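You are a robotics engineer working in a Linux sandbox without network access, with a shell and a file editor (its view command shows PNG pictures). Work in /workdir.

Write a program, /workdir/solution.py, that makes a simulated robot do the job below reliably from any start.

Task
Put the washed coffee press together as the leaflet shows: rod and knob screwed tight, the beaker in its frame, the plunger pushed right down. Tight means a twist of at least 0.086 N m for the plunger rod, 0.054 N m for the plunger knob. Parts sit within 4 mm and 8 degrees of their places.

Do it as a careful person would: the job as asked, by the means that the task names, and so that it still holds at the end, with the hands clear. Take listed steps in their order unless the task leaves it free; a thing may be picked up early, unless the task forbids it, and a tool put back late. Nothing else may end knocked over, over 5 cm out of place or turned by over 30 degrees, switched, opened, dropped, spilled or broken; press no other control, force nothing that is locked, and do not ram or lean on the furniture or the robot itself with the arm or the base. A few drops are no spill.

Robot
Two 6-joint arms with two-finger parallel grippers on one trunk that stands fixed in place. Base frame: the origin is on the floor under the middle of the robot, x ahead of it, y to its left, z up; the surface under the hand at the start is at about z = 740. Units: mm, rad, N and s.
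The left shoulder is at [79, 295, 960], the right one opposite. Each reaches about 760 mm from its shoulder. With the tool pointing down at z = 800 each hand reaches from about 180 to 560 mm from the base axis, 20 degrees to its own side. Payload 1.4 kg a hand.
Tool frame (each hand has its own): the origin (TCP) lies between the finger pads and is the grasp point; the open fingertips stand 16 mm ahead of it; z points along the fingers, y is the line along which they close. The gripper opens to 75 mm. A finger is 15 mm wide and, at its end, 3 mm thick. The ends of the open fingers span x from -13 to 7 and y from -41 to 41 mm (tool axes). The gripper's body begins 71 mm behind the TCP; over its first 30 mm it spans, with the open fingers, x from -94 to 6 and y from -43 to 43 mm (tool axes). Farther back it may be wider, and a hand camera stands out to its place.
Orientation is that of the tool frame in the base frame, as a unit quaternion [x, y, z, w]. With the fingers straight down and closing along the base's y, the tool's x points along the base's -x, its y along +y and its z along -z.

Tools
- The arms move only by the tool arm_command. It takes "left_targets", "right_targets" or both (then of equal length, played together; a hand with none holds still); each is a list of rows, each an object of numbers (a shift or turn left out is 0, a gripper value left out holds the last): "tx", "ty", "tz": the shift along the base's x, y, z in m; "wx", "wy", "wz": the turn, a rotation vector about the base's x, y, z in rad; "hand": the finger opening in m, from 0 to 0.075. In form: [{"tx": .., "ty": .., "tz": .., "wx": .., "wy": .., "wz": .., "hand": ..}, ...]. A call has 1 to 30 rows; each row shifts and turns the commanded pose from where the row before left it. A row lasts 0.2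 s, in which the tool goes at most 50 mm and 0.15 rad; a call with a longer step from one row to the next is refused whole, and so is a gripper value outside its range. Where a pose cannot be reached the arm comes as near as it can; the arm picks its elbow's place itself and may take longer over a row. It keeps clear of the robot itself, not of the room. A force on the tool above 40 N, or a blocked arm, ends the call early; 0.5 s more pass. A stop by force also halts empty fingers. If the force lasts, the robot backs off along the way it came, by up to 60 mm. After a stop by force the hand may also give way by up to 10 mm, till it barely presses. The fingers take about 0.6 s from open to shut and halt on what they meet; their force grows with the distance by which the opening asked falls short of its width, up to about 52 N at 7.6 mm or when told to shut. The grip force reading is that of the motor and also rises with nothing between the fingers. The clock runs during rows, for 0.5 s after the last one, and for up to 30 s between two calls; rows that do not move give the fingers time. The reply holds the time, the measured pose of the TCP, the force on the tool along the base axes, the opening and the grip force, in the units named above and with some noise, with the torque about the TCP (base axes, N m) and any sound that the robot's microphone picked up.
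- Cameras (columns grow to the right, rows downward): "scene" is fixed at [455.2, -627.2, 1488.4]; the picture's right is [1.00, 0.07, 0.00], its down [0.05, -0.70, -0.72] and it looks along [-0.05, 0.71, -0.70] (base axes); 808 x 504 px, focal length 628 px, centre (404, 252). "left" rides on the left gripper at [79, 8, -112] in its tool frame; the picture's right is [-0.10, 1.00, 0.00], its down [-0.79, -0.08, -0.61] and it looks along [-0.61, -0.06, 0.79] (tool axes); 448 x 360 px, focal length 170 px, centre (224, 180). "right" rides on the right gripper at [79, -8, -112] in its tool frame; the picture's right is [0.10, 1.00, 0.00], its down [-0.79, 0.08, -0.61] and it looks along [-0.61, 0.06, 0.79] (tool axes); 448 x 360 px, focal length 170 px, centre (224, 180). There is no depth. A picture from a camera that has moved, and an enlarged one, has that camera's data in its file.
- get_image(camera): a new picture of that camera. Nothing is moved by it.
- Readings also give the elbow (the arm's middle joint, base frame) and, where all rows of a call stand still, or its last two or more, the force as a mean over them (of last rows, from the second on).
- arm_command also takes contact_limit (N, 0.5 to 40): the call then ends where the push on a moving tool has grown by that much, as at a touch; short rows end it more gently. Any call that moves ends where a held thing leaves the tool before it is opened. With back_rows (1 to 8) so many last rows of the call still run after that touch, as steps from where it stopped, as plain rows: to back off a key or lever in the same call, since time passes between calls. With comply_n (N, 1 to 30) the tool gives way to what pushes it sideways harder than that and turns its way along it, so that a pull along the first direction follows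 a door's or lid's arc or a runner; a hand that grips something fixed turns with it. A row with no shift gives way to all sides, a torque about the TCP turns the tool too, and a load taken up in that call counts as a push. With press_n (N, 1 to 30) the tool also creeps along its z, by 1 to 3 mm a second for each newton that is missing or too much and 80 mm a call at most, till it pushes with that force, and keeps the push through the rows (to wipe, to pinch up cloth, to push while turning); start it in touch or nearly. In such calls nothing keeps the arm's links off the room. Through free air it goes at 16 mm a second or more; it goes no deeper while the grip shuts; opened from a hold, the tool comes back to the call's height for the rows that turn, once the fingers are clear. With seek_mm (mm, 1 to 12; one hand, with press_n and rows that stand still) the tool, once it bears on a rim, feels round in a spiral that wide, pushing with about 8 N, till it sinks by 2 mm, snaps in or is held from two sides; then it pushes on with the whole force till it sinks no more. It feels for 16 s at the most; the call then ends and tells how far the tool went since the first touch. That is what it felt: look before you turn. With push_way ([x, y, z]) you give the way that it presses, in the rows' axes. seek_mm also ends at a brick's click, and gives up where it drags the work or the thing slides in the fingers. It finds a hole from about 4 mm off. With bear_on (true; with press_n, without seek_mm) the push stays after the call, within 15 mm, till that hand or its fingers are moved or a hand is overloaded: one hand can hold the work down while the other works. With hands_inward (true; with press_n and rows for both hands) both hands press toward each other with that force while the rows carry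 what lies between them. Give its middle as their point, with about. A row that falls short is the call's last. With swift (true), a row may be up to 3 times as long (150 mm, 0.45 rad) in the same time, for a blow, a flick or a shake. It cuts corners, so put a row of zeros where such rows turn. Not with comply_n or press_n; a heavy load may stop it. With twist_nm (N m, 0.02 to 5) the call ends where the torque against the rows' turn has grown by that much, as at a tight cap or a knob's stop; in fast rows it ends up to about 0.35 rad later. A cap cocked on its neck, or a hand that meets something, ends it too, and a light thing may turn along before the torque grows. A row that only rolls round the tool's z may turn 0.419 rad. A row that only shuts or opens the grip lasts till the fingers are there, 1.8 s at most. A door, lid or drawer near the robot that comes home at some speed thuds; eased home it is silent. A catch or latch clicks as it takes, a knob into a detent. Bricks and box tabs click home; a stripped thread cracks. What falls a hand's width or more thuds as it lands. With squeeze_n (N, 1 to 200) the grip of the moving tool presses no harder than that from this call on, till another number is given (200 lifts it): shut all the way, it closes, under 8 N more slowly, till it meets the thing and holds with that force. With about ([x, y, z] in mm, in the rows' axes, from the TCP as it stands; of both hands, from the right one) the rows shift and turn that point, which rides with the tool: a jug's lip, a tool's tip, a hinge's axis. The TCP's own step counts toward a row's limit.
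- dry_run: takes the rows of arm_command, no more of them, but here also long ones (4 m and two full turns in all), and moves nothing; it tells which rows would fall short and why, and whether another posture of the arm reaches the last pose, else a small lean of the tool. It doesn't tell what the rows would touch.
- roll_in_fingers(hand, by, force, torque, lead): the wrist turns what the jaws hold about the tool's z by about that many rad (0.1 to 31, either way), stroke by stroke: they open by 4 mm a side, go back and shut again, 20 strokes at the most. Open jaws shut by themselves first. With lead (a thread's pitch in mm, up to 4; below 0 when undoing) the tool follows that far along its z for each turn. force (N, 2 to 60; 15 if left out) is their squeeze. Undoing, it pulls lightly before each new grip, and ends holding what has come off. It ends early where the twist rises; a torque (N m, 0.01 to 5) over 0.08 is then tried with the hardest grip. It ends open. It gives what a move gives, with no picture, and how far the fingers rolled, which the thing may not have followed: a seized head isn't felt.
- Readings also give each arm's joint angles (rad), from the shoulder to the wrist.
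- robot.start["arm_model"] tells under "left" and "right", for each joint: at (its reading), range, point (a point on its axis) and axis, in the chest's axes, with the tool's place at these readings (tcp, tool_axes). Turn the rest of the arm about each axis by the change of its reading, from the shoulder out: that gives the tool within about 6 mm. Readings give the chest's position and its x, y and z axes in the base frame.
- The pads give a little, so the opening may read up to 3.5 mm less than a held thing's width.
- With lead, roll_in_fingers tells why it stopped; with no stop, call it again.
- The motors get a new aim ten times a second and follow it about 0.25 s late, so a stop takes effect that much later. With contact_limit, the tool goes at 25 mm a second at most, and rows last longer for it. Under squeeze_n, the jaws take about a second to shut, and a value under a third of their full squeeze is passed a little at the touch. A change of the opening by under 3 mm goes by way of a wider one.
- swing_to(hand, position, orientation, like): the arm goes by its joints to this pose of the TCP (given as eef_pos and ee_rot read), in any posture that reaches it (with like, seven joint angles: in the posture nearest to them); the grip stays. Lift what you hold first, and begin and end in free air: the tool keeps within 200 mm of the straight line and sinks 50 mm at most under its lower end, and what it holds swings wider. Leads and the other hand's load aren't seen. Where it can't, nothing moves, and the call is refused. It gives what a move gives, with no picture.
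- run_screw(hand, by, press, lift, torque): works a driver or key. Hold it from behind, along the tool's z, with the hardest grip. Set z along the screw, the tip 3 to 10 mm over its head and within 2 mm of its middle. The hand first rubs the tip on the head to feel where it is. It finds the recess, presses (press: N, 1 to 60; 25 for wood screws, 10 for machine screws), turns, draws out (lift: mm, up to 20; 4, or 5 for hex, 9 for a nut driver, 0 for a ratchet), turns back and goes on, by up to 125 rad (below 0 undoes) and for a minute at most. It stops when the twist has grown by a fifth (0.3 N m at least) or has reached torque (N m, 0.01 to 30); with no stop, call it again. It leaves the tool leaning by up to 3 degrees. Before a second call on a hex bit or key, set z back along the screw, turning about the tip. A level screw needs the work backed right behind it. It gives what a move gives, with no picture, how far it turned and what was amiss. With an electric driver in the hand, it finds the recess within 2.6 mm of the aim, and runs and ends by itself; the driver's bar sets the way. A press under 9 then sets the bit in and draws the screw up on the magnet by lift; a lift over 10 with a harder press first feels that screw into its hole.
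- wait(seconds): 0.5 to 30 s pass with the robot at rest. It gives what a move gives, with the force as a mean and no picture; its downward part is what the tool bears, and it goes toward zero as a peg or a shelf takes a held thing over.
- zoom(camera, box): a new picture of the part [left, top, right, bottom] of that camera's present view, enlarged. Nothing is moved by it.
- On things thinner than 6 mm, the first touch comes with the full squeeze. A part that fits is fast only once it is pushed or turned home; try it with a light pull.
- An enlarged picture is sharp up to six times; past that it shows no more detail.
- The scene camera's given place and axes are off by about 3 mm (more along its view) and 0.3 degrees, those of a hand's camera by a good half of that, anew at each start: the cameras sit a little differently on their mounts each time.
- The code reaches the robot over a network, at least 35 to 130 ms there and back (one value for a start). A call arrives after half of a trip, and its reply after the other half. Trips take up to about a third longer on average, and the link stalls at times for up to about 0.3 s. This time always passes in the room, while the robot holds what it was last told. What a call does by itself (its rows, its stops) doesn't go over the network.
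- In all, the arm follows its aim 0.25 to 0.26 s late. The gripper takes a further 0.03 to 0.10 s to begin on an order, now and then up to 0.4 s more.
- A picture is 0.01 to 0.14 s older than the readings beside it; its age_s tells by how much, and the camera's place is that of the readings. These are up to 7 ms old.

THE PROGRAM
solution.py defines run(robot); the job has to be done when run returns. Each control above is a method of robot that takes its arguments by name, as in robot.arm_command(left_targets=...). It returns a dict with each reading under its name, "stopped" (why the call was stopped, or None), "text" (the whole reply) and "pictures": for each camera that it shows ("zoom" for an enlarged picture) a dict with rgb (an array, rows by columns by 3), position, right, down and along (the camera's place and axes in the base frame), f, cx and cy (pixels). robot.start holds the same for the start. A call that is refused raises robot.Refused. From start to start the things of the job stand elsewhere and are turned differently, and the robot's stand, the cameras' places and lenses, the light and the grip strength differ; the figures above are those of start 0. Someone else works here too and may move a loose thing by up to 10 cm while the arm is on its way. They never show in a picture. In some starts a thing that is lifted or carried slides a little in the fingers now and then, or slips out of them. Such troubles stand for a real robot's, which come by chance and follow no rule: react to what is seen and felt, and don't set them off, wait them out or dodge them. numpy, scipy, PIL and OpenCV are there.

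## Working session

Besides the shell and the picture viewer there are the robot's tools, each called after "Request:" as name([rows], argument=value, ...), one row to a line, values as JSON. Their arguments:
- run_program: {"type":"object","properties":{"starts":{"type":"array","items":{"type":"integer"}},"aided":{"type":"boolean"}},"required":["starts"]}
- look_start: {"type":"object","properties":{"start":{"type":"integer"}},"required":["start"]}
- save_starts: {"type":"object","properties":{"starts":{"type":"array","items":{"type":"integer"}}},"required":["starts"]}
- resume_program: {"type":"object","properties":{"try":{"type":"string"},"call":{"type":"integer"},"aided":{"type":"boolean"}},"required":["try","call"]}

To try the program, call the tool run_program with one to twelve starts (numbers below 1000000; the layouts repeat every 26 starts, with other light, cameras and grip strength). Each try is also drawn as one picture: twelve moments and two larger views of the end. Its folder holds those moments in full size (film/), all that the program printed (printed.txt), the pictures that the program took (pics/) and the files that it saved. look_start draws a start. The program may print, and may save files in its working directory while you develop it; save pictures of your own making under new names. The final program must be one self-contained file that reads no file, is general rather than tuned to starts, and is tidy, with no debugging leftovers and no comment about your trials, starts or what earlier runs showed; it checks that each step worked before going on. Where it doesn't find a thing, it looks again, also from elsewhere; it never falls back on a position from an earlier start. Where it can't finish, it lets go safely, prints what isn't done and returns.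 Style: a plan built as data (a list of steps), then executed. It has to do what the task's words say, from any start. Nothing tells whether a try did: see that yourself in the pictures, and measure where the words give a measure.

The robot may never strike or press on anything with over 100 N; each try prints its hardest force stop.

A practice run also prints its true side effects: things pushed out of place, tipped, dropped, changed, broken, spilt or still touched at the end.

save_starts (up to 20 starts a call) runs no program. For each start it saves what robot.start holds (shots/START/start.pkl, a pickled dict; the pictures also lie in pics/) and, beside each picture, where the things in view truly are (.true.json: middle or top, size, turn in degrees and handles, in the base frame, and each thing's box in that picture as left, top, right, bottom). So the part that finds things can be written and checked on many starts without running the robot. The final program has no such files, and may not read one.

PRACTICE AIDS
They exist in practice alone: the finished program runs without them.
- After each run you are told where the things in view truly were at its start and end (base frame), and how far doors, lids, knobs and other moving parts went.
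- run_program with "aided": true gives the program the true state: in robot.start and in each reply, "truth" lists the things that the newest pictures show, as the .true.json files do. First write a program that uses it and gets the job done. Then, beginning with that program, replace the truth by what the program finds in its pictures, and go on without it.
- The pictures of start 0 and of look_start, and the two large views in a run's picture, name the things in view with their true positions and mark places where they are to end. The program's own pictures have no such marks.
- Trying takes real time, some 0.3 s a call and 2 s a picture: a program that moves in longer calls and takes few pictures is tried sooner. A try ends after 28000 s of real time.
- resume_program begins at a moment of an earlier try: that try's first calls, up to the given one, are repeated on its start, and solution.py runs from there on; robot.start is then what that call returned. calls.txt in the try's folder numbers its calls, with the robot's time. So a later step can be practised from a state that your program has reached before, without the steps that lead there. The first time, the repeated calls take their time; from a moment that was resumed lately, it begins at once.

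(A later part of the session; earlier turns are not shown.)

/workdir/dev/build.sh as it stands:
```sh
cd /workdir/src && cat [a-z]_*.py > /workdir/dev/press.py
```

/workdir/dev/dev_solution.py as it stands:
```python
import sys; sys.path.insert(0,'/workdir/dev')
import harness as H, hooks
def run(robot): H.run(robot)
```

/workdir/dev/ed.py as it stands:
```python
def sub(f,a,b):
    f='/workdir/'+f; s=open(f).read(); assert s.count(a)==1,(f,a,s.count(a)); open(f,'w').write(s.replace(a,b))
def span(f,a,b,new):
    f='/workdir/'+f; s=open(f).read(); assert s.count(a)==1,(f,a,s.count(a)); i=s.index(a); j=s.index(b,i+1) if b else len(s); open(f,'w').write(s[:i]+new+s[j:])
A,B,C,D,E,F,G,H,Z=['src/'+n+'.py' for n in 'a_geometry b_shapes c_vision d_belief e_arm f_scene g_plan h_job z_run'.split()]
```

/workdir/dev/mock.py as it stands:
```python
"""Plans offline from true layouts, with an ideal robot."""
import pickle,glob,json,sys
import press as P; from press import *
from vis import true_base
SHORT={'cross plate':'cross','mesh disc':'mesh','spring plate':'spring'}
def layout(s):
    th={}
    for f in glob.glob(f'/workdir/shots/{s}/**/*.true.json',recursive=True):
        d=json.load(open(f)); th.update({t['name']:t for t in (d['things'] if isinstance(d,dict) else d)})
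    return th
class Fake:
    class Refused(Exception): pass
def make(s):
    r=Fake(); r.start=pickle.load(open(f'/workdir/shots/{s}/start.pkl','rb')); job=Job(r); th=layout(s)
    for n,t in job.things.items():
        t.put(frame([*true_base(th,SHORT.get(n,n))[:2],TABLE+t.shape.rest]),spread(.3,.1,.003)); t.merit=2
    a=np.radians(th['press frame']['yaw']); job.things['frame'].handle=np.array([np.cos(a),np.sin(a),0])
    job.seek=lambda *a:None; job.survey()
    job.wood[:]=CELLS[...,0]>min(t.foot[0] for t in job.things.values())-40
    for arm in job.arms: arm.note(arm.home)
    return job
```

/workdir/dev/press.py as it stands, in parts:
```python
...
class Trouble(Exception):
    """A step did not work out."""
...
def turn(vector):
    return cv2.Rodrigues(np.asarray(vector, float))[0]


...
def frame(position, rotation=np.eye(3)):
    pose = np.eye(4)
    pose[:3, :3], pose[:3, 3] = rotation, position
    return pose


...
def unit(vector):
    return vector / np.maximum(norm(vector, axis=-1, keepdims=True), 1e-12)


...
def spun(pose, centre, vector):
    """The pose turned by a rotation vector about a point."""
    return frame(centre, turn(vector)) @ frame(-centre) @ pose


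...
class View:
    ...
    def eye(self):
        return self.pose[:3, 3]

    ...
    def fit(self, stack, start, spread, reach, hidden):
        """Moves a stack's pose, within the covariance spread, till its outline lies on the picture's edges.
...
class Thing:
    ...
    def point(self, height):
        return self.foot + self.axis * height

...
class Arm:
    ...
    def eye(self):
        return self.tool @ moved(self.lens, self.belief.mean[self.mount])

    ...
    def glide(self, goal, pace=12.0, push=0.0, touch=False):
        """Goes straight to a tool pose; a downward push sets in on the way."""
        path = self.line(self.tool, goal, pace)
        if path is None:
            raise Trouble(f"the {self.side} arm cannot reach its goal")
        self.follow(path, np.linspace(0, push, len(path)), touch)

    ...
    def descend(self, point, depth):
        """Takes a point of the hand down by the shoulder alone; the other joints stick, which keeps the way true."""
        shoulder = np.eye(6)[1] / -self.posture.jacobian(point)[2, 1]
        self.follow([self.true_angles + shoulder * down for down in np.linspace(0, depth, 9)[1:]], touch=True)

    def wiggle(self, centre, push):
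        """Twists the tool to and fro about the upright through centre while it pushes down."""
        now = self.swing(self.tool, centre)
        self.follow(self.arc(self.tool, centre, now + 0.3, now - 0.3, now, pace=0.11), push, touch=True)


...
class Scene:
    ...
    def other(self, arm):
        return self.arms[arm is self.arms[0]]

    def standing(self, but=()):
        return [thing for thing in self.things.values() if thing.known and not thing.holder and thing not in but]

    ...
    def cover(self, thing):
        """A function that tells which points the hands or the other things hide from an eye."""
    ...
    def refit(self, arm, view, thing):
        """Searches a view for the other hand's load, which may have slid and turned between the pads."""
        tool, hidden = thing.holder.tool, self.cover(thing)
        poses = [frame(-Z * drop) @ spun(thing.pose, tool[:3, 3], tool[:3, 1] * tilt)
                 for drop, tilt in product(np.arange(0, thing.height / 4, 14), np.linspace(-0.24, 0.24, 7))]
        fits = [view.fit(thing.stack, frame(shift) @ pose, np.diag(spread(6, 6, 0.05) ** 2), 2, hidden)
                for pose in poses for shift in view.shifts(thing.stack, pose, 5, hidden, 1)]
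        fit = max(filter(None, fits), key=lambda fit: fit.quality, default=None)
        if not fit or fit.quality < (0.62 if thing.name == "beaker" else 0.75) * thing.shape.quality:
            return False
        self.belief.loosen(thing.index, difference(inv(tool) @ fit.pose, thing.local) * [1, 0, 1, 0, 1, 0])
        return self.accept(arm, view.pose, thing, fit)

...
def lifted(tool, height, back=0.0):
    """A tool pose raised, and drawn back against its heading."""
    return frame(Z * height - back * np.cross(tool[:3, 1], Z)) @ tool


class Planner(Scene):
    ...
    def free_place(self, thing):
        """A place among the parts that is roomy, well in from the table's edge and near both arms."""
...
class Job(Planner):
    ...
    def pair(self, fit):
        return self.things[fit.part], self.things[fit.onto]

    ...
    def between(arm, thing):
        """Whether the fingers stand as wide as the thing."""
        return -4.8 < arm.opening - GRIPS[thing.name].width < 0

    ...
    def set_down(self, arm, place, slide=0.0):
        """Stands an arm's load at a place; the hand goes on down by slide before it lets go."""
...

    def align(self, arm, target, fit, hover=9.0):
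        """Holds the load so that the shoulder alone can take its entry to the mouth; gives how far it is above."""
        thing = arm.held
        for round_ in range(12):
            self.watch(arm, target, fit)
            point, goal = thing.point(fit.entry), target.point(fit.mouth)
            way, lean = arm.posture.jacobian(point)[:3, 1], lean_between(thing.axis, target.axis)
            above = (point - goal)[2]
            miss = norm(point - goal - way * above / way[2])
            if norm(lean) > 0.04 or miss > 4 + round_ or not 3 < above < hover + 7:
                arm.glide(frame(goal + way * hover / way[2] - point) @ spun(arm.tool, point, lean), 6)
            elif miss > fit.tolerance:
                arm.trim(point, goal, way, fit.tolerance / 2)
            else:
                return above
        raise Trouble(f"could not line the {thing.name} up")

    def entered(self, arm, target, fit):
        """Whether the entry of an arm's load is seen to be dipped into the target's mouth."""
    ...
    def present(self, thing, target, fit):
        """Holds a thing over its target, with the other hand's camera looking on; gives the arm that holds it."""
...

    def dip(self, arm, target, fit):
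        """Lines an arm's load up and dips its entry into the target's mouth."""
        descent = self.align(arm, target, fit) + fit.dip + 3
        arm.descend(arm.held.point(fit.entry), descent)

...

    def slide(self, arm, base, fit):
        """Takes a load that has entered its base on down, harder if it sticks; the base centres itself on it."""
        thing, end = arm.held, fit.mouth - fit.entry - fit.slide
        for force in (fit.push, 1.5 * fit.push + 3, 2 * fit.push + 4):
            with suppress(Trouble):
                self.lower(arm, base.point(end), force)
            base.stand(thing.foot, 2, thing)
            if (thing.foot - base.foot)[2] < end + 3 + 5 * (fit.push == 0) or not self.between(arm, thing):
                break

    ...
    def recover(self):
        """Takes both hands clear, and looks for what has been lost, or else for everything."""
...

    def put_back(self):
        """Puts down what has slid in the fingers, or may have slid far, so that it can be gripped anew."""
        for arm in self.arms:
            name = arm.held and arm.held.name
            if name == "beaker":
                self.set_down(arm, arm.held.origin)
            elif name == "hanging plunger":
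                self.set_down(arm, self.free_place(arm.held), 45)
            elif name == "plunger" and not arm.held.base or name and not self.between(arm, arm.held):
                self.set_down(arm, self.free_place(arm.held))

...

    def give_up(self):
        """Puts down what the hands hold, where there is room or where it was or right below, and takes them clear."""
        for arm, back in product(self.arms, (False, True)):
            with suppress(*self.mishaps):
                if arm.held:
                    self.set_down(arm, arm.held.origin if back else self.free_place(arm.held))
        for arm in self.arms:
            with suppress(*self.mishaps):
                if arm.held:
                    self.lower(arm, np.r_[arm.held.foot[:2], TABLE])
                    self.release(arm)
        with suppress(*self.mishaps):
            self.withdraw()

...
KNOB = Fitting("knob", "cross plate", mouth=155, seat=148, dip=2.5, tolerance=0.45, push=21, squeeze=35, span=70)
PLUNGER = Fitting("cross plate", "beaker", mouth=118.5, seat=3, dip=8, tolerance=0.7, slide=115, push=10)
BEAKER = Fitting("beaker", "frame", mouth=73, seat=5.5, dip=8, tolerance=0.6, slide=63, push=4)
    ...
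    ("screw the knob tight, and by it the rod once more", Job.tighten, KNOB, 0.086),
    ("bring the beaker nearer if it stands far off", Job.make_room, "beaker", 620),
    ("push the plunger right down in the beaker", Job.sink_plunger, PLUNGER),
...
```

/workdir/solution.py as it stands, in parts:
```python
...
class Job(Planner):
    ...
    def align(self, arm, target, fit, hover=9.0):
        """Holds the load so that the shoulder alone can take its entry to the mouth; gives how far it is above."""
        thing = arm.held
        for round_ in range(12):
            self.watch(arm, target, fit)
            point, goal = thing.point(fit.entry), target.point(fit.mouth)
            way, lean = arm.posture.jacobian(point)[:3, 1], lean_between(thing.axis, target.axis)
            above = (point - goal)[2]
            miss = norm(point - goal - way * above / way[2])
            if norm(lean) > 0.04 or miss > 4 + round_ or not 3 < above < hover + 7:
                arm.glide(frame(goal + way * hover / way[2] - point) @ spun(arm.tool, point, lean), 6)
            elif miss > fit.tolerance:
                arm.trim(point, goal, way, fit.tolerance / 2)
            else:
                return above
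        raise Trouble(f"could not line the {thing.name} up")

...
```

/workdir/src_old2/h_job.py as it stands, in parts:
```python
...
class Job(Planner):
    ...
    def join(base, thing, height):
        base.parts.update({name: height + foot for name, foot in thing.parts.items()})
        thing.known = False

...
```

View /workdir/start0/pics/000_scene.png

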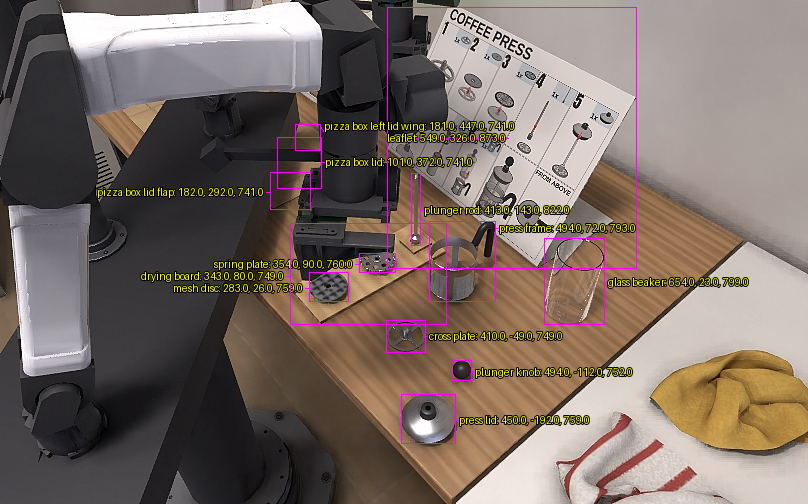

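```bash
cd /workdir; cat src/c_vision.py; cat dev/sim.py dev/inject.py; ls runs/047_start156 | head -5; ls runs | head -150 | tr '\n' ' '; for d in runs/04*; do echo -n "$d $(ls $d | wc -l); "; done
```

```text
# ---------------------------------------------------------------- reading pictures

Fit = namedtuple("Fit", "pose covariance quality points weights")


def warmth(rgb):
    """Red over blue: high on wood, low on steel, and the same in shadow."""
    smooth = cv2.GaussianBlur(rgb.astype(np.float32), (0, 0), 0.8) + 8
    return np.log(smooth[..., 0] / smooth[..., 2])


def wood_tone(rgb):
    """Warmth and brightness of the table's wood in a camera's picture."""
    values = warmth(rgb)
    wood = (values > 0.3) & (values < 0.9)
    if wood.mean() < 0.01:
        return 0.55, 120.0
    tone = np.percentile(values[wood], 70)
    return tone, np.median(rgb.mean(2)[wood & (abs(values - tone) < 0.06)])


def grain(image):
    """The cosine and sine of twice the direction across the edges at each pixel; small where there is no edge."""
    dx, dy = cv2.Sobel(image, -1, 1, 0) / 8, cv2.Sobel(image, -1, 0, 1) / 8
    xx, yy, xy = (cv2.GaussianBlur(p.sum(2), (0, 0), 0.8) for p in (dx * dx, dy * dy, dx * dy))
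    return np.array([xx - yy, 2 * xy]) / (xx + yy + 0.035 ** 2)


class View:
    """A picture, and the pose from which it is believed to be taken."""

    def __init__(self, picture, pose, tone):
        wood, light = tone
        self.pose, self.focal = pose, picture["f"]
        self.centre = np.array([picture["cx"], picture["cy"]]) - 0.5
        self.rgb = picture["rgb"]
        smooth = cv2.GaussianBlur(self.rgb.astype(np.float32), (0, 0), 0.6)
        bright, self.cool = smooth.mean(2) / light, wood - warmth(self.rgb)
        self.grey = np.clip((self.cool - 0.08) / 0.3, 0, 1)
        self.dark = np.clip((0.62 - bright) / 0.2, 0, 1)
        self.colour = np.dstack([bright, 2 * (smooth[..., 0] - np.exp(wood - 0.5) * smooth[..., 2]) / light])
        self.rough = np.dstack([0.3 * np.minimum(bright, 1.2), np.clip(self.cool / 0.5, 0, 1)])
        self.inside = np.ones(bright.shape)

    @property
    def eye(self):
        return self.pose[:3, 3]

    def project(self, points):
        local = (np.asarray(points, float) - self.eye) @ self.pose[:3, :3]
        return self.centre + self.focal * local[..., :2] / np.maximum(local[..., 2:], 1)

    @staticmethod
    def sample(image, pixels):
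        pixels = pixels.astype(np.float32)
        return cv2.remap(image.astype(np.float32), pixels[..., 0], pixels[..., 1], cv2.INTER_LINEAR)

    def likeness(self, shape, foot, xs, ys):
        """How well an upright shape's marks match, for each place on a grid."""
        step, result = xs[1] - xs[0], 1.0
        marks = [mark for mark in shape.marks if mark[3] != "wood" or foot < TABLE + 60]
        for height, inner, outer, look, poor, good in marks:
            pixels = self.project(np.stack(np.broadcast_arrays(xs[None], ys[:, None], foot + height), -1))
            inside = self.sample(self.inside, pixels)
            span = np.arange(-int(outer / step) - 2, int(outer / step) + 3) * step
            radius, angle = np.hypot(span, span[:, None]), np.arctan2(span[:, None], span)
            ring = np.clip(1 + np.minimum(radius - inner, outer - radius) / step, 0, 1)

            def mean(image, weight=1.0):
                kernel = (ring * weight / ring.sum()).astype(np.float32)
                return cv2.filter2D(image, -1, kernel, borderType=cv2.BORDER_CONSTANT)

            if look == "rim":
                cosine, sine = grain(self.sample(self.colour, pixels)) * cv2.erode(inside, np.ones((5, 5)))
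                share = mean(cosine, np.cos(2 * angle)) + mean(sine, np.sin(2 * angle))
            else:
                mask = self.sample(self.grey if look in ("grey", "wood") else self.dark, pixels)
                share = mean((1 - mask if look in ("wood", "lit") else mask) * inside)
            share = (share / np.maximum(mean(inside), 0.75) - poor) / (good - poor)
            result = result * np.clip(np.minimum(share, 0.9 + 0.1 * share), 0, None)
        return result ** (1 / len(marks))

    def candidates(self, shape, foot, low, high, count):
        """The best places, with their likeness, for an upright shape within a rectangle."""
        step, pad = 1.5, 34
        xs, ys = (np.arange(a - pad * step, b + pad * step, step) for a, b in zip(low, high))
        score = cv2.GaussianBlur(self.likeness(shape, foot, xs, ys).astype(np.float32), (0, 0), 0.7)
        score, xs, ys = score[pad:-pad, pad:-pad], xs[pad:-pad], ys[pad:-pad]
        for _ in range(count):
            row, column = np.unravel_index(score.argmax(), score.shape)
            if score[row, column] < 0.45:
                return
            yield float(score[row, column]), np.array([xs[column], ys[row], foot])
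            score[np.hypot(xs - xs[column], ys[:, None] - ys[row]) < 20] = 0

    def outline(self, stack, pose, hidden):
        """Points and directions, in its own frame, along the edges that a stack of shapes turns to the eye."""
        eye, points, tangents, solids = apply(inv(pose), self.eye), [], [], []

        def circle(centre, radius, u=X, v=Y):
            angle = np.linspace(0, 2 * np.pi, int(14 + 2.4 * radius), endpoint=False)[:, None]
            points.append(centre + radius * (np.cos(angle) * u + np.sin(angle) * v))
            tangents.append(np.cos(angle) * v - np.sin(angle) * u)

        for shape, foot in stack:
            solids += [(a, b, foot + low, foot + high) for a, b, low, high in shape.solids]
            for radius, height in shape.rings:
                circle(Z * (foot + height), radius)
            for (radius, low, high), side in product(shape.walls, (1, -1)):
                angle = np.arctan2(eye[1], eye[0]) + side * np.arccos(min(1, radius / np.hypot(*eye[:2])))
                heights = foot + np.linspace(low, high, int(4 + (high - low) / 2.5))[:, None]
                points.append([radius * np.cos(angle), radius * np.sin(angle), 0] + heights * Z)
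                tangents.append(0 * heights + Z)
            if shape.ball:
                radius, centre = shape.ball[0], Z * (foot + shape.ball[1])
                ray = eye - centre
                sine, across = radius / norm(ray), unit(np.cross(ray, [0.01, 0, 1]))
                for u in (across, np.cross(unit(ray), across)):
                    circle(centre + ray * sine ** 2, radius * np.sqrt(1 - sine ** 2), u, np.cross(unit(ray), u))
            if shape.holes:
                count, pitch, radius, height = shape.holes
                angles = np.linspace(0, 2 * np.pi, 96, endpoint=False)
                tracks = apply(pose, [np.c_[out * np.cos(angles), out * np.sin(angles), 0 * angles + foot + height]
                                      for out in pitch + radius * np.array([0, -1.4, 1.3])])
                middle, inner, outer = self.sample(self.colour, self.project(tracks))
                odd = np.minimum(norm(middle - inner, axis=1), norm(middle - outer, axis=1))
                phase = np.angle(np.exp(1j * count * angles) @ (odd * ~hidden(tracks[0], self.eye)))
                for angle in (phase + 2 * np.pi * np.arange(count)) / count:
                    circle(np.array([pitch * np.cos(angle), pitch * np.sin(angle), foot + height]), radius)
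        points, tangents = np.vstack(points), np.vstack(tangents)
        free = ~hidden_by_solids(solids, points, eye, -0.1)
        return points[free], tangents[free]

    def shifts(self, stack, pose, deviation, hidden, count):
        """The shifts across the view, of about that deviation, that best lay a stack's outline on edges."""
        points, tangents = self.outline(stack, pose, hidden)
        points, tangents = apply(pose, points), tangents @ pose[:3, :3].T
        seen = ~hidden(points, self.eye)
        if seen.sum() < 12:
            return
        points, tangents = points[seen], tangents[seen]
        step = np.median((points - self.eye) @ self.pose[:3, 2]) / self.focal
        scale = min(1, 1.3 * step)
        image = grain(cv2.resize(self.colour, None, fx=scale, fy=scale, interpolation=cv2.INTER_AREA))
        along = unit(self.project(points + 0.1 * tangents) - self.project(points)) @ [1j, 1]
        reach = int(np.clip(3 * deviation, 4, 30) * scale / step)
        grid = np.mgrid[-reach:reach + 1, -reach:reach + 1].reshape(2, -1).T
        pixels = (self.project(points) + 0.5) * scale - 0.5 + grid[:, None]
        score = self.sample(image[0], pixels) @ (along ** 2).real - self.sample(image[1], pixels) @ (along ** 2).imag
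        grid = grid * step / scale
        score = score / len(points) - 0.01 * (norm(grid, axis=1) / deviation) ** 2
        for _ in range(count):
            best = grid[score.argmax()]
            yield self.pose[:3, :2] @ best
            score[norm(grid - best, axis=1) < 2.5] = -np.inf

    def edges(self, points, tangents, reach, image):
        """For each outline point: its normal in the picture, the distance to the nearest edge, and a weight."""
        pixels = self.project(points)
        along = unit(self.project(points + 0.1 * tangents) - pixels)
        normal = along[:, ::-1] * [1, -1]
        step = max(0.5, reach / 4)
        offsets = np.arange(-12, 13) * step
        line = pixels[:, None] + offsets[:, None] * normal[:, None]
        profile = sum(self.sample(image, line + k * along[:, None]) for k in (-1.2, 0, 1.2)) / 3
        slope = norm(profile[:, 2:] - profile[:, :-2], axis=2)
        usual = max(0.04, 0.4 * np.percentile(slope.max(1), 70))
        before, here, after = slope[:, :-2], slope[:, 1:-1], slope[:, 2:]
        distance = offsets[2:-2] + step / 2 * (before - after) / np.minimum(before - 2 * here + after, -1e-9)
        peak = (here > before) & (here >= after)
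        weight = peak * here ** 2 / (here ** 2 + usual ** 2) * np.exp(-0.5 * np.minimum(abs(distance) / reach, 9) ** 2)
        best = np.arange(len(points)), weight.argmax(1)
        return normal, np.where(peak[best], distance[best], 0), weight[best]

    def fit(self, stack, start, spread, reach, hidden):
        """Moves a stack's pose, within the covariance spread, till its outline lies on the picture's edges.

        Edges are sought reach mm from the outline at first; hidden tells which points other things cover.
        """
        pose, prior = start, inv(spread)
        for index, span in enumerate(np.r_[reach, np.geomspace(reach, 0.2, int(4 + 2.5 * np.log(reach / 0.2))), 0.2]):
            if index % 3 == 0:
                local, directions = self.outline(stack, pose, hidden)
                pixels = self.project(apply(pose, local))
                seen = ((pixels > 4) & (pixels < np.array(self.inside.shape[::-1]) - 5)).all(1)
                total = (len(local) + seen.sum()) / 2
                seen &= ~hidden(apply(pose, local), self.eye)
                local, directions = local[seen], directions[seen]
                if len(local) < max(12, 0.15 * total):
                    return None
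            points = apply(pose, local)
            ahead = (points - self.eye) @ self.pose[:3, :3]
            width = max(0.7, span * self.focal / max(np.median(ahead[:, 2]), 1))
            normal, error, weight = self.edges(points, directions @ pose[:3, :3].T, width,
                                               self.rough if span > 1.5 else self.colour)
            gradient = np.c_[normal, -(normal * ahead[:, :2]).sum(1) / ahead[:, 2]] * self.focal / ahead[:, 2:]
            gradient = gradient @ self.pose[:3, :3].T
            jacobian = np.c_[gradient, np.cross(points - pose[:3, 3], gradient)] / width
            information = jacobian.T @ (jacobian * weight[:, None])
            pull = jacobian.T @ (weight * error / width)
            last, pose = pose, moved(pose, np.linalg.solve(information + prior, pull - prior @ difference(pose, start)))
        covariance = inv(information / 4 + np.diag(1 / np.square([40, 40, 40, .5, .5, .5])))
        quality = weight.sum() / max(len(weight), 0.35 * total)
        return Fit(moved(last, covariance @ pull / 4), covariance, quality, points, weight)


"""Runs the whole plan with an ideal robot and ideal sight, to test the planning."""
import sys,traceback,time; sys.path.insert(0,'/workdir/dev')
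import os; os.environ['OMP_NUM_THREADS']='1'; os.environ['OPENBLAS_NUM_THREADS']='1'
from mock import *
np.set_printoptions(precision=2,suppress=True,linewidth=200)
notes=[]; cur={}
def send(s,aims,swift=False):
    s.note(s.reading_for(cur['end']) if cur.get('end') is not None else s.angles); cur['end']=None
Arm.send=send
L=Arm.leads
def leads(s,path,push=0.): cur['end']=path[-1]; cur['rows']=cur.get('rows',0)+len(path); return [s.angles]
Arm.leads=leads
Arm.anchor=lambda s:None
def trim(s,point,goal,free,tol):
    miss=(np.eye(3)-np.outer(free,free)/(free@free))@(goal-point); s.note(s.reading_for(solve(s.base,frame(miss)@s.tool)))
Arm.trim=trim
def grip(s,o,f=200):
    if o: s.opening=o
    else:
        t=min([t for t in cur['job'].things.values() if t.known and t.name in GRIPS],key=lambda t:norm(t.point(GRIPS[t.name].height)-s.tool[:3,3])); s.opening=GRIPS[t.name].width-2
Arm.grip=grip
Scene.look=lambda s,arm,*th,**k:[True]*len(th)
Job.hangs=lambda *a:True
Scene.orient=lambda *a:None
S=Job.stroke
def stroke(s,arm,path,p):
    a=abs(path[0]-path[-1])[5]; S(arm,path,p); cur['n']=cur.get('n',0)+1; cur['ang']=a; return .1+.2*(cur['n']>4)
Job.stroke=stroke
SE=Job.measure
def measure(s,eyes,t,d): t.level=min(t.level,cur['fit'].seat); return SE(s,eyes,t,d)
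Job.measure=measure
CG=Job.choose_grasp
def cg(s,t,*a):
    r=CG(s,t,*a); notes.append(f'{t.name[:2]}:{r[0].side[0]}{np.arccos(-r[1][2,2]):.2f}'); return r
Job.choose_grasp=cg
def variant(s,k):
    job=make(s)
    if k:
        rng=np.random.default_rng(1000*s+k); T=job.things
        if k%2:
            for t in T.values(): t.put(frame(t.foot*[1,-1,1]),spread(.3,.1,.003))
        shift=np.r_[rng.uniform(-20,20),rng.uniform(-30,30),0]
        for t in T.values(): t.put(frame(t.foot+shift),spread(.3,.1,.003))
        for n in rng.permutation(['cross plate','lid','knob','frame','beaker'])[:2]:
            for _ in range(50):
                a=rng.uniform(0,7); p=T[n].foot+rng.uniform(30,90)*np.array([np.cos(a),np.sin(a),0])
                if 260<p[0]<660 and all(norm((p-o.foot)[:2])>o.shape.radius+T[n].shape.radius+45+25*('frame' in (o.name,n)) for o in T.values() if o is not T[n]): T[n].put(frame(p),spread(.3,.1,.003)); break
        for _ in range(50):
            a=rng.uniform(0,7); T['frame'].handle=np.array([np.cos(a),np.sin(a),0])
            if all(norm((T['frame'].foot+75*T['frame'].handle-o.foot)[:2])>o.shape.radius+20 for o in T.values() if o.name!='frame'): break
        job.survey()
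    return job
def one(sk):
    s,k=sk; notes.clear(); cur.clear(); job=cur['job']=variant(s,k); t0=time.time(); ok=True
    try:
        for label,step,*a in PLAN[1:]:
            cur.update(n=0,fit=a[0] if a else None); step(job,*a)
            if step is Job.tighten: notes.append('sw%.1f'%cur['ang'])
            if step is Job.make_room: notes.append(str([int(norm((job.things['cross plate'].foot-a.base)[:2])) for a in job.arms]))
    except Trouble as e: notes.append(f'FAIL {step.__name__}: {e} @'+traceback.extract_tb(sys.exc_info()[2])[-2].name); ok=False; pickle.dump(job.things and {n:(t.foot,t.known) for n,t in job.things.items()},open(f'/workdir/tmp/fail{s}_{k}.pkl','wb'))
    except Exception as e: notes.append(traceback.format_exc()[-500:]); ok=False
    return ok,f'{s}/{k} {time.time()-t0:.0f}s '+' '.join(notes)
if __name__=='__main__':
    from multiprocessing import Pool
    ks=eval(sys.argv[1]); ss=eval(sys.argv[2]) if len(sys.argv)>2 else range(13)
    res=Pool(2).map(one,[(s,k) for k in ks for s in ss],1)
    for ok,t in res:
        if not ok or len(res)<=13: print(t if len(res)<=13 else t.split()[0]+' '+t[t.find('FAIL'):])
    print(sum(r[0] for r in res),'of',len(res))
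"""Deliberate faults, to exercise the recoveries."""
from harness import *
import press as P
from press import *
once=set()
def first(k):
    if k in once: return False
    once.add(k); log('INJECT',k); return True
def slid(mm):
    f=Job.close_on
    def g(s,arm,t,pose):
        if t.name=='beaker' and first('slide'):
            f(s,arm,t,lifted(pose,mm))
            if t.holder: s.belief.mean[t.index][:3]+=arm.tool[:3,:3].T@(Z*mm)
        else: f(s,arm,t,pose)
    Job.close_on=g
def not_hanging(name):
    f=Job.hangs
    def g(s,arm,base,level):
        p=base.foot
        if arm.held.name==name and first('hangs'): base.stand(p,6); return False
        return f(s,arm,base,level)
    Job.hangs=g
def lost(name):
    f=Job.align
    def g(s,arm,*a,**k):
        r=f(s,arm,*a,**k)
        if arm.held.name==name and first('lost'+name): raise Trouble('injected')
        return r
    Job.align=g
def slip_out(height=0):
    """After the first lift the fingers loosen, so that the beaker slides until they catch the lid."""
    f=Job.close_on
    def g(s,arm,t,pose):
        f(s,arm,t,pose)
        if t.name=='beaker' and t.holder and first('slipout'):
            if height: arm.glide(lifted(arm.tool,height),6)
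            arm.grip(67.5); arm.glide(lifted(arm.tool,55-height),6,touch=True); arm.grip(0,35); log('opening now',arm.opening)
    Job.close_on=g
002_start0 003_start4 004_start3 005_start4 006_start12 007_start12 008_start7 009_start0 009_start2 009_start3 009_start7 009_start8 009_start9 010_start4 011_start3 011_start7 011_start8 012_start3 012_start8 013_start4 014_start4 015_start4 016_start4 017_start4 018_start4 019_start4 020_start4 021_start4 022_start4 023_start4 024_start4 024_start7 024_start9 025_start4 025_start7 025_start9 026_start4 027_start4 028_start4 029_start4 030_start12 030_start4 030_start5 030_start9 031_start12 031_start3 031_start5 031_start7 031_start9 032_start0 032_start1 032_start10 032_start2 032_start3 032_start5 032_start6 032_start8 033_start0 033_start12 033_start2 033_start3 033_start5 033_start6 033_start7 033_start8 034_start27 034_start28 034_start30 034_start31 034_start32 034_start35 034_start36 034_start37 035_start27 035_start30 035_start53 035_start54 035_start56 035_start59 035_start61 035_start82 036_start0 037_start0 038_start82 038_start86 040_start79 040_start83 040_start86 040_start90 041_start105 041_start109 041_start111 041_start115 042_start109 042_start110 042_start113 042_start115 043_start116 043_start135 044_start130 044_start131 044_start132 044_start133 044_start134 044_start136 044_start137 044_start138 044_start139 044_start140 044_start141 044_start142 045_start156 045_start157 045_start158 045_start160 045_start161 045_start162 045_start163 045_start164 045_start165 045_start166 045_start167 045_start168 046_start158 046_start162 046_start163 046_start164 046_start165 046_start166 046_start167 046_start168 047_start156 047_start157 047_start158 047_start160 047_start161 047_start162 047_start163 047_start164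 047_start165 047_start166 048_start182 048_start183 048_start184 048_start185 048_start186 048_start187 048_start188 048_start189 048_start190 runs/040_start79 489; runs/040_start83 591; runs/040_start86 471; runs/040_start90 483; runs/041_start105 576; runs/041_start109 529; runs/041_start111 525; runs/041_start115 582; runs/042_start109 1273; runs/042_start110 786; runs/042_start113 768; runs/042_start115 774; runs/043_start116 618; runs/043_start135 555; runs/044_start130 0; runs/044_start131 0; runs/044_start132 0; runs/044_start133 0; runs/044_start134 0; runs/044_start136 0; runs/044_start137 0; runs/044_start138 0; runs/044_start139 0; runs/044_start140 0; runs/044_start141 0; runs/044_start142 0; runs/045_start156 0; runs/045_start157 0; runs/045_start158 0; runs/045_start160 0; runs/045_start161 0; runs/045_start162 0; runs/045_start163 0; runs/045_start164 0; runs/045_start165 0; runs/045_start166 0; runs/045_start167 0; runs/045_start168 0; runs/046_start158 0; runs/046_start162 0; runs/046_start163 0; runs/046_start164 0; runs/046_start165 0; runs/046_start166 0; runs/046_start167 0; runs/046_start168 0; runs/047_start156 0; runs/047_start157 0; runs/047_start158 0; runs/047_start160 0; runs/047_start161 0; runs/047_start162 0; runs/047_start163 0; runs/047_start164 0; runs/047_start165 0; runs/047_start166 0; runs/048_start182 0; runs/048_start183 0; runs/048_start184 0; runs/048_start185 0; runs/048_start186 0; runs/048_start187 0; runs/048_start188 0; runs/048_start189 0; runs/048_start190 0; runs/048_start191 0; runs/048_start192 0; runs/048_start194 0; runs/049_start133 0; runs/049_start142 0; runs/049_start182 0; runs/049_start183 0; runs/049_start185 0; runs/049_start188 0; runs/049_start192 0; runs/049_start194 0; 
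```

```bash
cd /workdir; cat > dev/t_entry.py <<'E'
"""Per insertion: the moves (D dip, d descend, w wiggle) until it was in."""
import sys,glob,re
for f in sorted(sum((glob.glob(f'/workdir/runs/{p}*/log.txt') for p in sys.argv[1:]),[])):
    out=[]; cur=''; lab=''
    for l in open(f):
        w=l.split()
        if len(w)<2: continue
        if w[1]=='STEP':
            if cur: out.append(f'{lab}:{cur}')
            cur=''; lab=next((k for k in('mesh disc on the c','spring','rod on','lid','knob','plunger','beaker in') if k in l),'')[:4]
        elif w[1]=='descend': cur+='d' if w[2]=='6.0' else 'D'
        elif w[1]=='wiggle': cur+='w'
        elif w[1]=='inserted': cur+='+'
        elif w[1]=='RECOVER': cur+='!'
    if cur: out.append(f'{lab}:{cur}')
    print(f.split('/')[3],' '.join(o for o in out if not o.endswith(':D+') and not o.endswith(':D')))
E
python3 dev/t_entry.py 033 034 035 038 04
```

```text
033_start0 mesh:+ spri:+ :!! lid:+ plun:+ beak:+
033_start12 mesh:+ spri:+ lid:+ plun:w!w+ beak:+
033_start2 mesh:+ spri:+ lid:+ knob:!!!! plun:w+ beak:!!w!+
033_start3 mesh:+ spri:+ lid:+ plun:w+ beak:+
033_start5 mesh:+ spri:+ lid:+ plun:w+ beak:!+
033_start6 mesh:+ spri:+ lid:+ plun:w+ beak:!!+
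033_start7 mesh:+ spri:+ lid:+ plun:w+ beak:+
033_start8 mesh:+ spri:+ lid:+ plun:+ beak:+
034_start27 mesh:+ spri:+ :!!!!!!
034_start28 mesh:+ spri:+ lid:+ plun:+ beak:+
034_start30 mesh:+ spri:+ lid:+ plun:w+ beak:!!!!!!
034_start31 mesh:+ spri:+ lid:+ plun:w+ beak:+
034_start32 mesh:+ spri:+ lid:+ plun:w+ beak:!w!+
034_start35 mesh:+ spri:+ lid:+ plun:w+ beak:+
034_start36 mesh:+ spri:+ lid:+ plun:w+ beak:+
034_start37 mesh:+ spri:+ lid:+ plun:+ beak:+
035_start27 plun:Dd+
035_start30 plun:Dd+
035_start53 plun:Ddw+
035_start54 plun:Ddw+
035_start56 plun:Dd+
035_start59 plun:Dd+
035_start61 spri:!D+ plun:Dd+
035_start82 rod :D! knob:!D!!!!!
040_start79 
040_start83 plun:Dd+
040_start86 plun:Ddw+
040_start90 plun:D+!
041_start105 rod :D! lid:!D+
041_start109 plun:Ddw+ beak:!!!!!!
041_start111 plun:Ddw+ beak:!!!D+
041_start115 rod :D! plun:Ddw+
042_start109 spri:!D+ lid:!D+ knob:!D plun:Ddw+ beak:!!!!!!
042_start110 spri:!D+ lid:!D+ knob:!D plun:Ddw+ beak:!D+
042_start113 mesh:!D+ rod :!D plun:!Ddw+ beak:!D+
042_start115 mesh:!D+ rod :!D plun:!Ddw+ beak:!D+
043_start116 spri:!D+ plun:Ddw+ beak:!Dd+D+
043_start135 plun:Ddw+ beak:!D+
```

```bash
cd /workdir/dev; python3 - <<'E'
from ed import *
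sub(F,'''        """Searches a view for the other hand's load, which may have slid and turned between the pads."""
        tool, hidden = thing.holder.tool, self.cover(thing)
        poses = [frame(-Z * drop) @ spun(thing.pose, tool[:3, 3], tool[:3, 1] * tilt)
                 for drop, tilt in product(np.arange(0, thing.height / 4, 14), np.linspace(-0.24, 0.24, 7))]
''','''        """Searches a view for the other hand's load, which may have slid and turned; a ball shows no turn."""
        tool, hidden = thing.holder.tool, self.cover(thing)
        tilts = [0.0] if thing.shape.ball else np.linspace(-0.24, 0.24, 7)
        poses = [frame(-Z * drop) @ spun(thing.pose, tool[:3, 3], tool[:3, 1] * tilt)
                 for drop, tilt in product(np.arange(0, thing.height / 4, 14), tilts)]
''')
sub(H,'''    def align(self, arm, target, fit, hover=9.0):''','''    def align(self, arm, target, fit, aside, hover=9.0):''')
sub(H,'''            point, goal = thing.point(fit.entry), target.point(fit.mouth)
''','''            point, goal = thing.point(fit.entry), target.point(fit.mouth) + aside
''')
span(H,'''    def dip(self, arm, target, fit):''','''    def slide(self''','''    def dip(self, arm, target, fit, aside=0.0):
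        """Lines an arm's load up and dips its entry into the target's mouth, or a little aside of that."""
        descent = self.align(arm, target, fit, aside) + fit.dip + 3
        arm.descend(arm.held.point(fit.entry), descent)

    def insert(self, fit):
        """Takes a part and dips it onto or into its target till it is seen to be in; gives the arm that holds it.

        Later tries also wiggle it, and shift the aim along the watching camera's sight, where that is least sure.
        """
        thing, target = self.pair(fit)
        arm = self.present(thing, target, fit)
        sight = unit((target.foot - self.other(arm).eye[:3, 3]) * [1, 1, 0])
        for again, shift in enumerate((0, 0, 3, -3, 6, -6)):
            moves = (lambda: self.dip(arm, target, fit, sight * shift * fit.tolerance),
                     lambda: arm.descend(thing.point(fit.entry), 6), lambda: arm.wiggle(thing.point(fit.entry), 3))
            for move in moves if again else moves[:2]:
                move()
                if self.entered(arm, target, fit):
                    return arm
            arm.glide(lifted(arm.tool, 14), 6)
        raise Trouble(f"the {thing.name} does not go onto the {target.name}")

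''')
span(H,'''    def put_back(self):''','''    def give_up(self''','''    def put_back(self, again):
        """Puts down what has slid in the fingers, or may have slid far, so that it can be gripped anew.

        A knob shows no turn in the fingers, so it is put down when a step goes wrong again and nothing hangs from it.
        """
        knob_too = again and all(thing.merit for thing in self.standing())
        for arm in self.arms:
            name = arm.held and arm.held.name
            if name == "beaker":
                self.set_down(arm, arm.held.origin)
            elif name == "hanging plunger":
                self.set_down(arm, self.free_place(arm.held), 45)
            elif (name == "plunger" and not arm.held.base or name == "knob" and knob_too
                  or name and not self.between(arm, arm.held)):
                self.set_down(arm, self.free_place(arm.held))

    def attempt(self, step, arguments):
        """Does a step, anew if it goes wrong; gives what was wrong the last time if it never works."""
        for number in range(6):
            try:
                return step(self, *arguments)
            except self.mishaps as mishap:
                reason = str(mishap)
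            with suppress(*self.mishaps):
                self.recover()
            with suppress(*self.mishaps):
                self.put_back(again=number % 2)
        return reason

''')
sub(Z,'''mouth=118.5, seat=3, dip=8, tolerance=0.7, slide=115, push=10)''','''mouth=118.5, seat=3, dip=7, tolerance=0.6, entry=2.5, slide=112.5, push=10)''')
sub(Z,'"beaker", 620)','"beaker", 560)')
E
sh build.sh; awk 'length>120' press.py; cd ..; time python3 dev/sim.py '[0]'
```

```text
0/0 4s cr:l0.26 [464, 339] me:r0.26 sp:l0.26 ro:l0.26 sw3.0 li:r0.55 kn:r0.26 sw3.0 be:l1.18 [457, 330] pl:r0.55 be:l1.18
1/0 4s cr:r0.26 [405, 411] me:l0.26 sp:l0.40 ro:l0.70 sw3.0 li:r0.55 kn:r0.26 sw3.0 [391, 409] pl:r0.55 be:r1.22
2/0 4s cr:r0.26 [509, 318] me:r0.26 sp:r0.40 ro:l0.55 sw3.0 li:r0.55 kn:r0.26 sw3.0 [505, 300] pl:r0.55 be:r1.18
3/0 3s [415, 425] me:l0.26 sp:l0.55 ro:l0.55 sw3.0 li:l0.55 kn:r0.26 sw3.0 [397, 425] pl:r0.90 be:r1.18
4/0 3s [443, 415] me:l0.26 sp:l0.55 ro:l0.26 sw3.0 li:l0.55 kn:r0.26 sw3.0 [426, 414] pl:r0.55 be:r1.22
5/0 4s cr:r0.26 [438, 360] me:l0.26 sp:l0.40 ro:l0.55 sw3.0 li:r0.55 kn:r0.26 sw3.0 [425, 358] pl:r0.55 be:l1.22
6/0 4s cr:r0.26 [462, 402] me:l0.26 sp:l0.55 ro:l0.40 sw3.0 li:r0.55 kn:r0.26 sw3.0 [449, 397] pl:r0.55 be:r1.18
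7/0 4s cr:l0.55 [385, 469] me:l0.26 sp:l0.40 ro:l0.55 sw3.0 li:r0.55 kn:l0.26 sw3.0 [368, 466] pl:r0.55 be:r1.18
8/0 3s cr:l0.26 [496, 500] me:l0.26 sp:l0.40 ro:l0.70 sw3.0 li:l0.70 kn:r0.40 sw2.7 [480, 495] pl:r0.55 be:r1.18
9/0 5s cr:r0.26 [436, 343] me:l0.26 sp:l0.55 ro:l0.55 sw3.0 li:r0.55 kn:r0.26 sw3.0 [422, 342] pl:r0.55 be:l1.22
10/0 3s cr:l0.26 [458, 463] me:l0.26 sp:l0.40 ro:l0.70 sw3.0 li:r0.55 kn:r0.40 sw3.0 [443, 457] pl:r0.70 be:r1.22
11/0 3s cr:r0.26 [389, 452] me:l0.26 sp:l0.40 ro:l0.26 sw3.0 li:r0.55 kn:r0.26 sw3.0 [374, 448] pl:r0.55 be:l1.18
12/0 4s cr:l0.26 [439, 423] me:l0.26 sp:l0.40 ro:l0.55 sw3.0 li:l0.55 kn:r0.26 sw3.0 be:r1.22 [422, 421] pl:l0.70 be:l1.18
13 of 13
real	0m24.917s
user	0m47.751s
sys	0m0.156s
```

```bash
cd /workdir/dev; python3 - <<'E'
from ed import *
sub(H,'aside, hover=9.0)','aside, hover=10.5)')
sub(H,'not 3 < above < hover + 7','abs(above - hover) > 6')
E
sh build.sh; cd ..; python3 dev/sim.py '[0]' '[0,3]'; cp dev/dev_solution.py solution.py
```

```text
0/0 4s cr:l0.26 [464, 339] me:r0.26 sp:l0.26 ro:l0.26 sw3.0 li:r0.55 kn:r0.26 sw3.0 be:l1.18 [457, 330] pl:r0.55 be:l1.18
3/0 3s [415, 425] me:l0.26 sp:l0.55 ro:l0.55 sw3.0 li:l0.55 kn:r0.26 sw3.0 [398, 425] pl:r0.90 be:r1.18
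2 of 2
```

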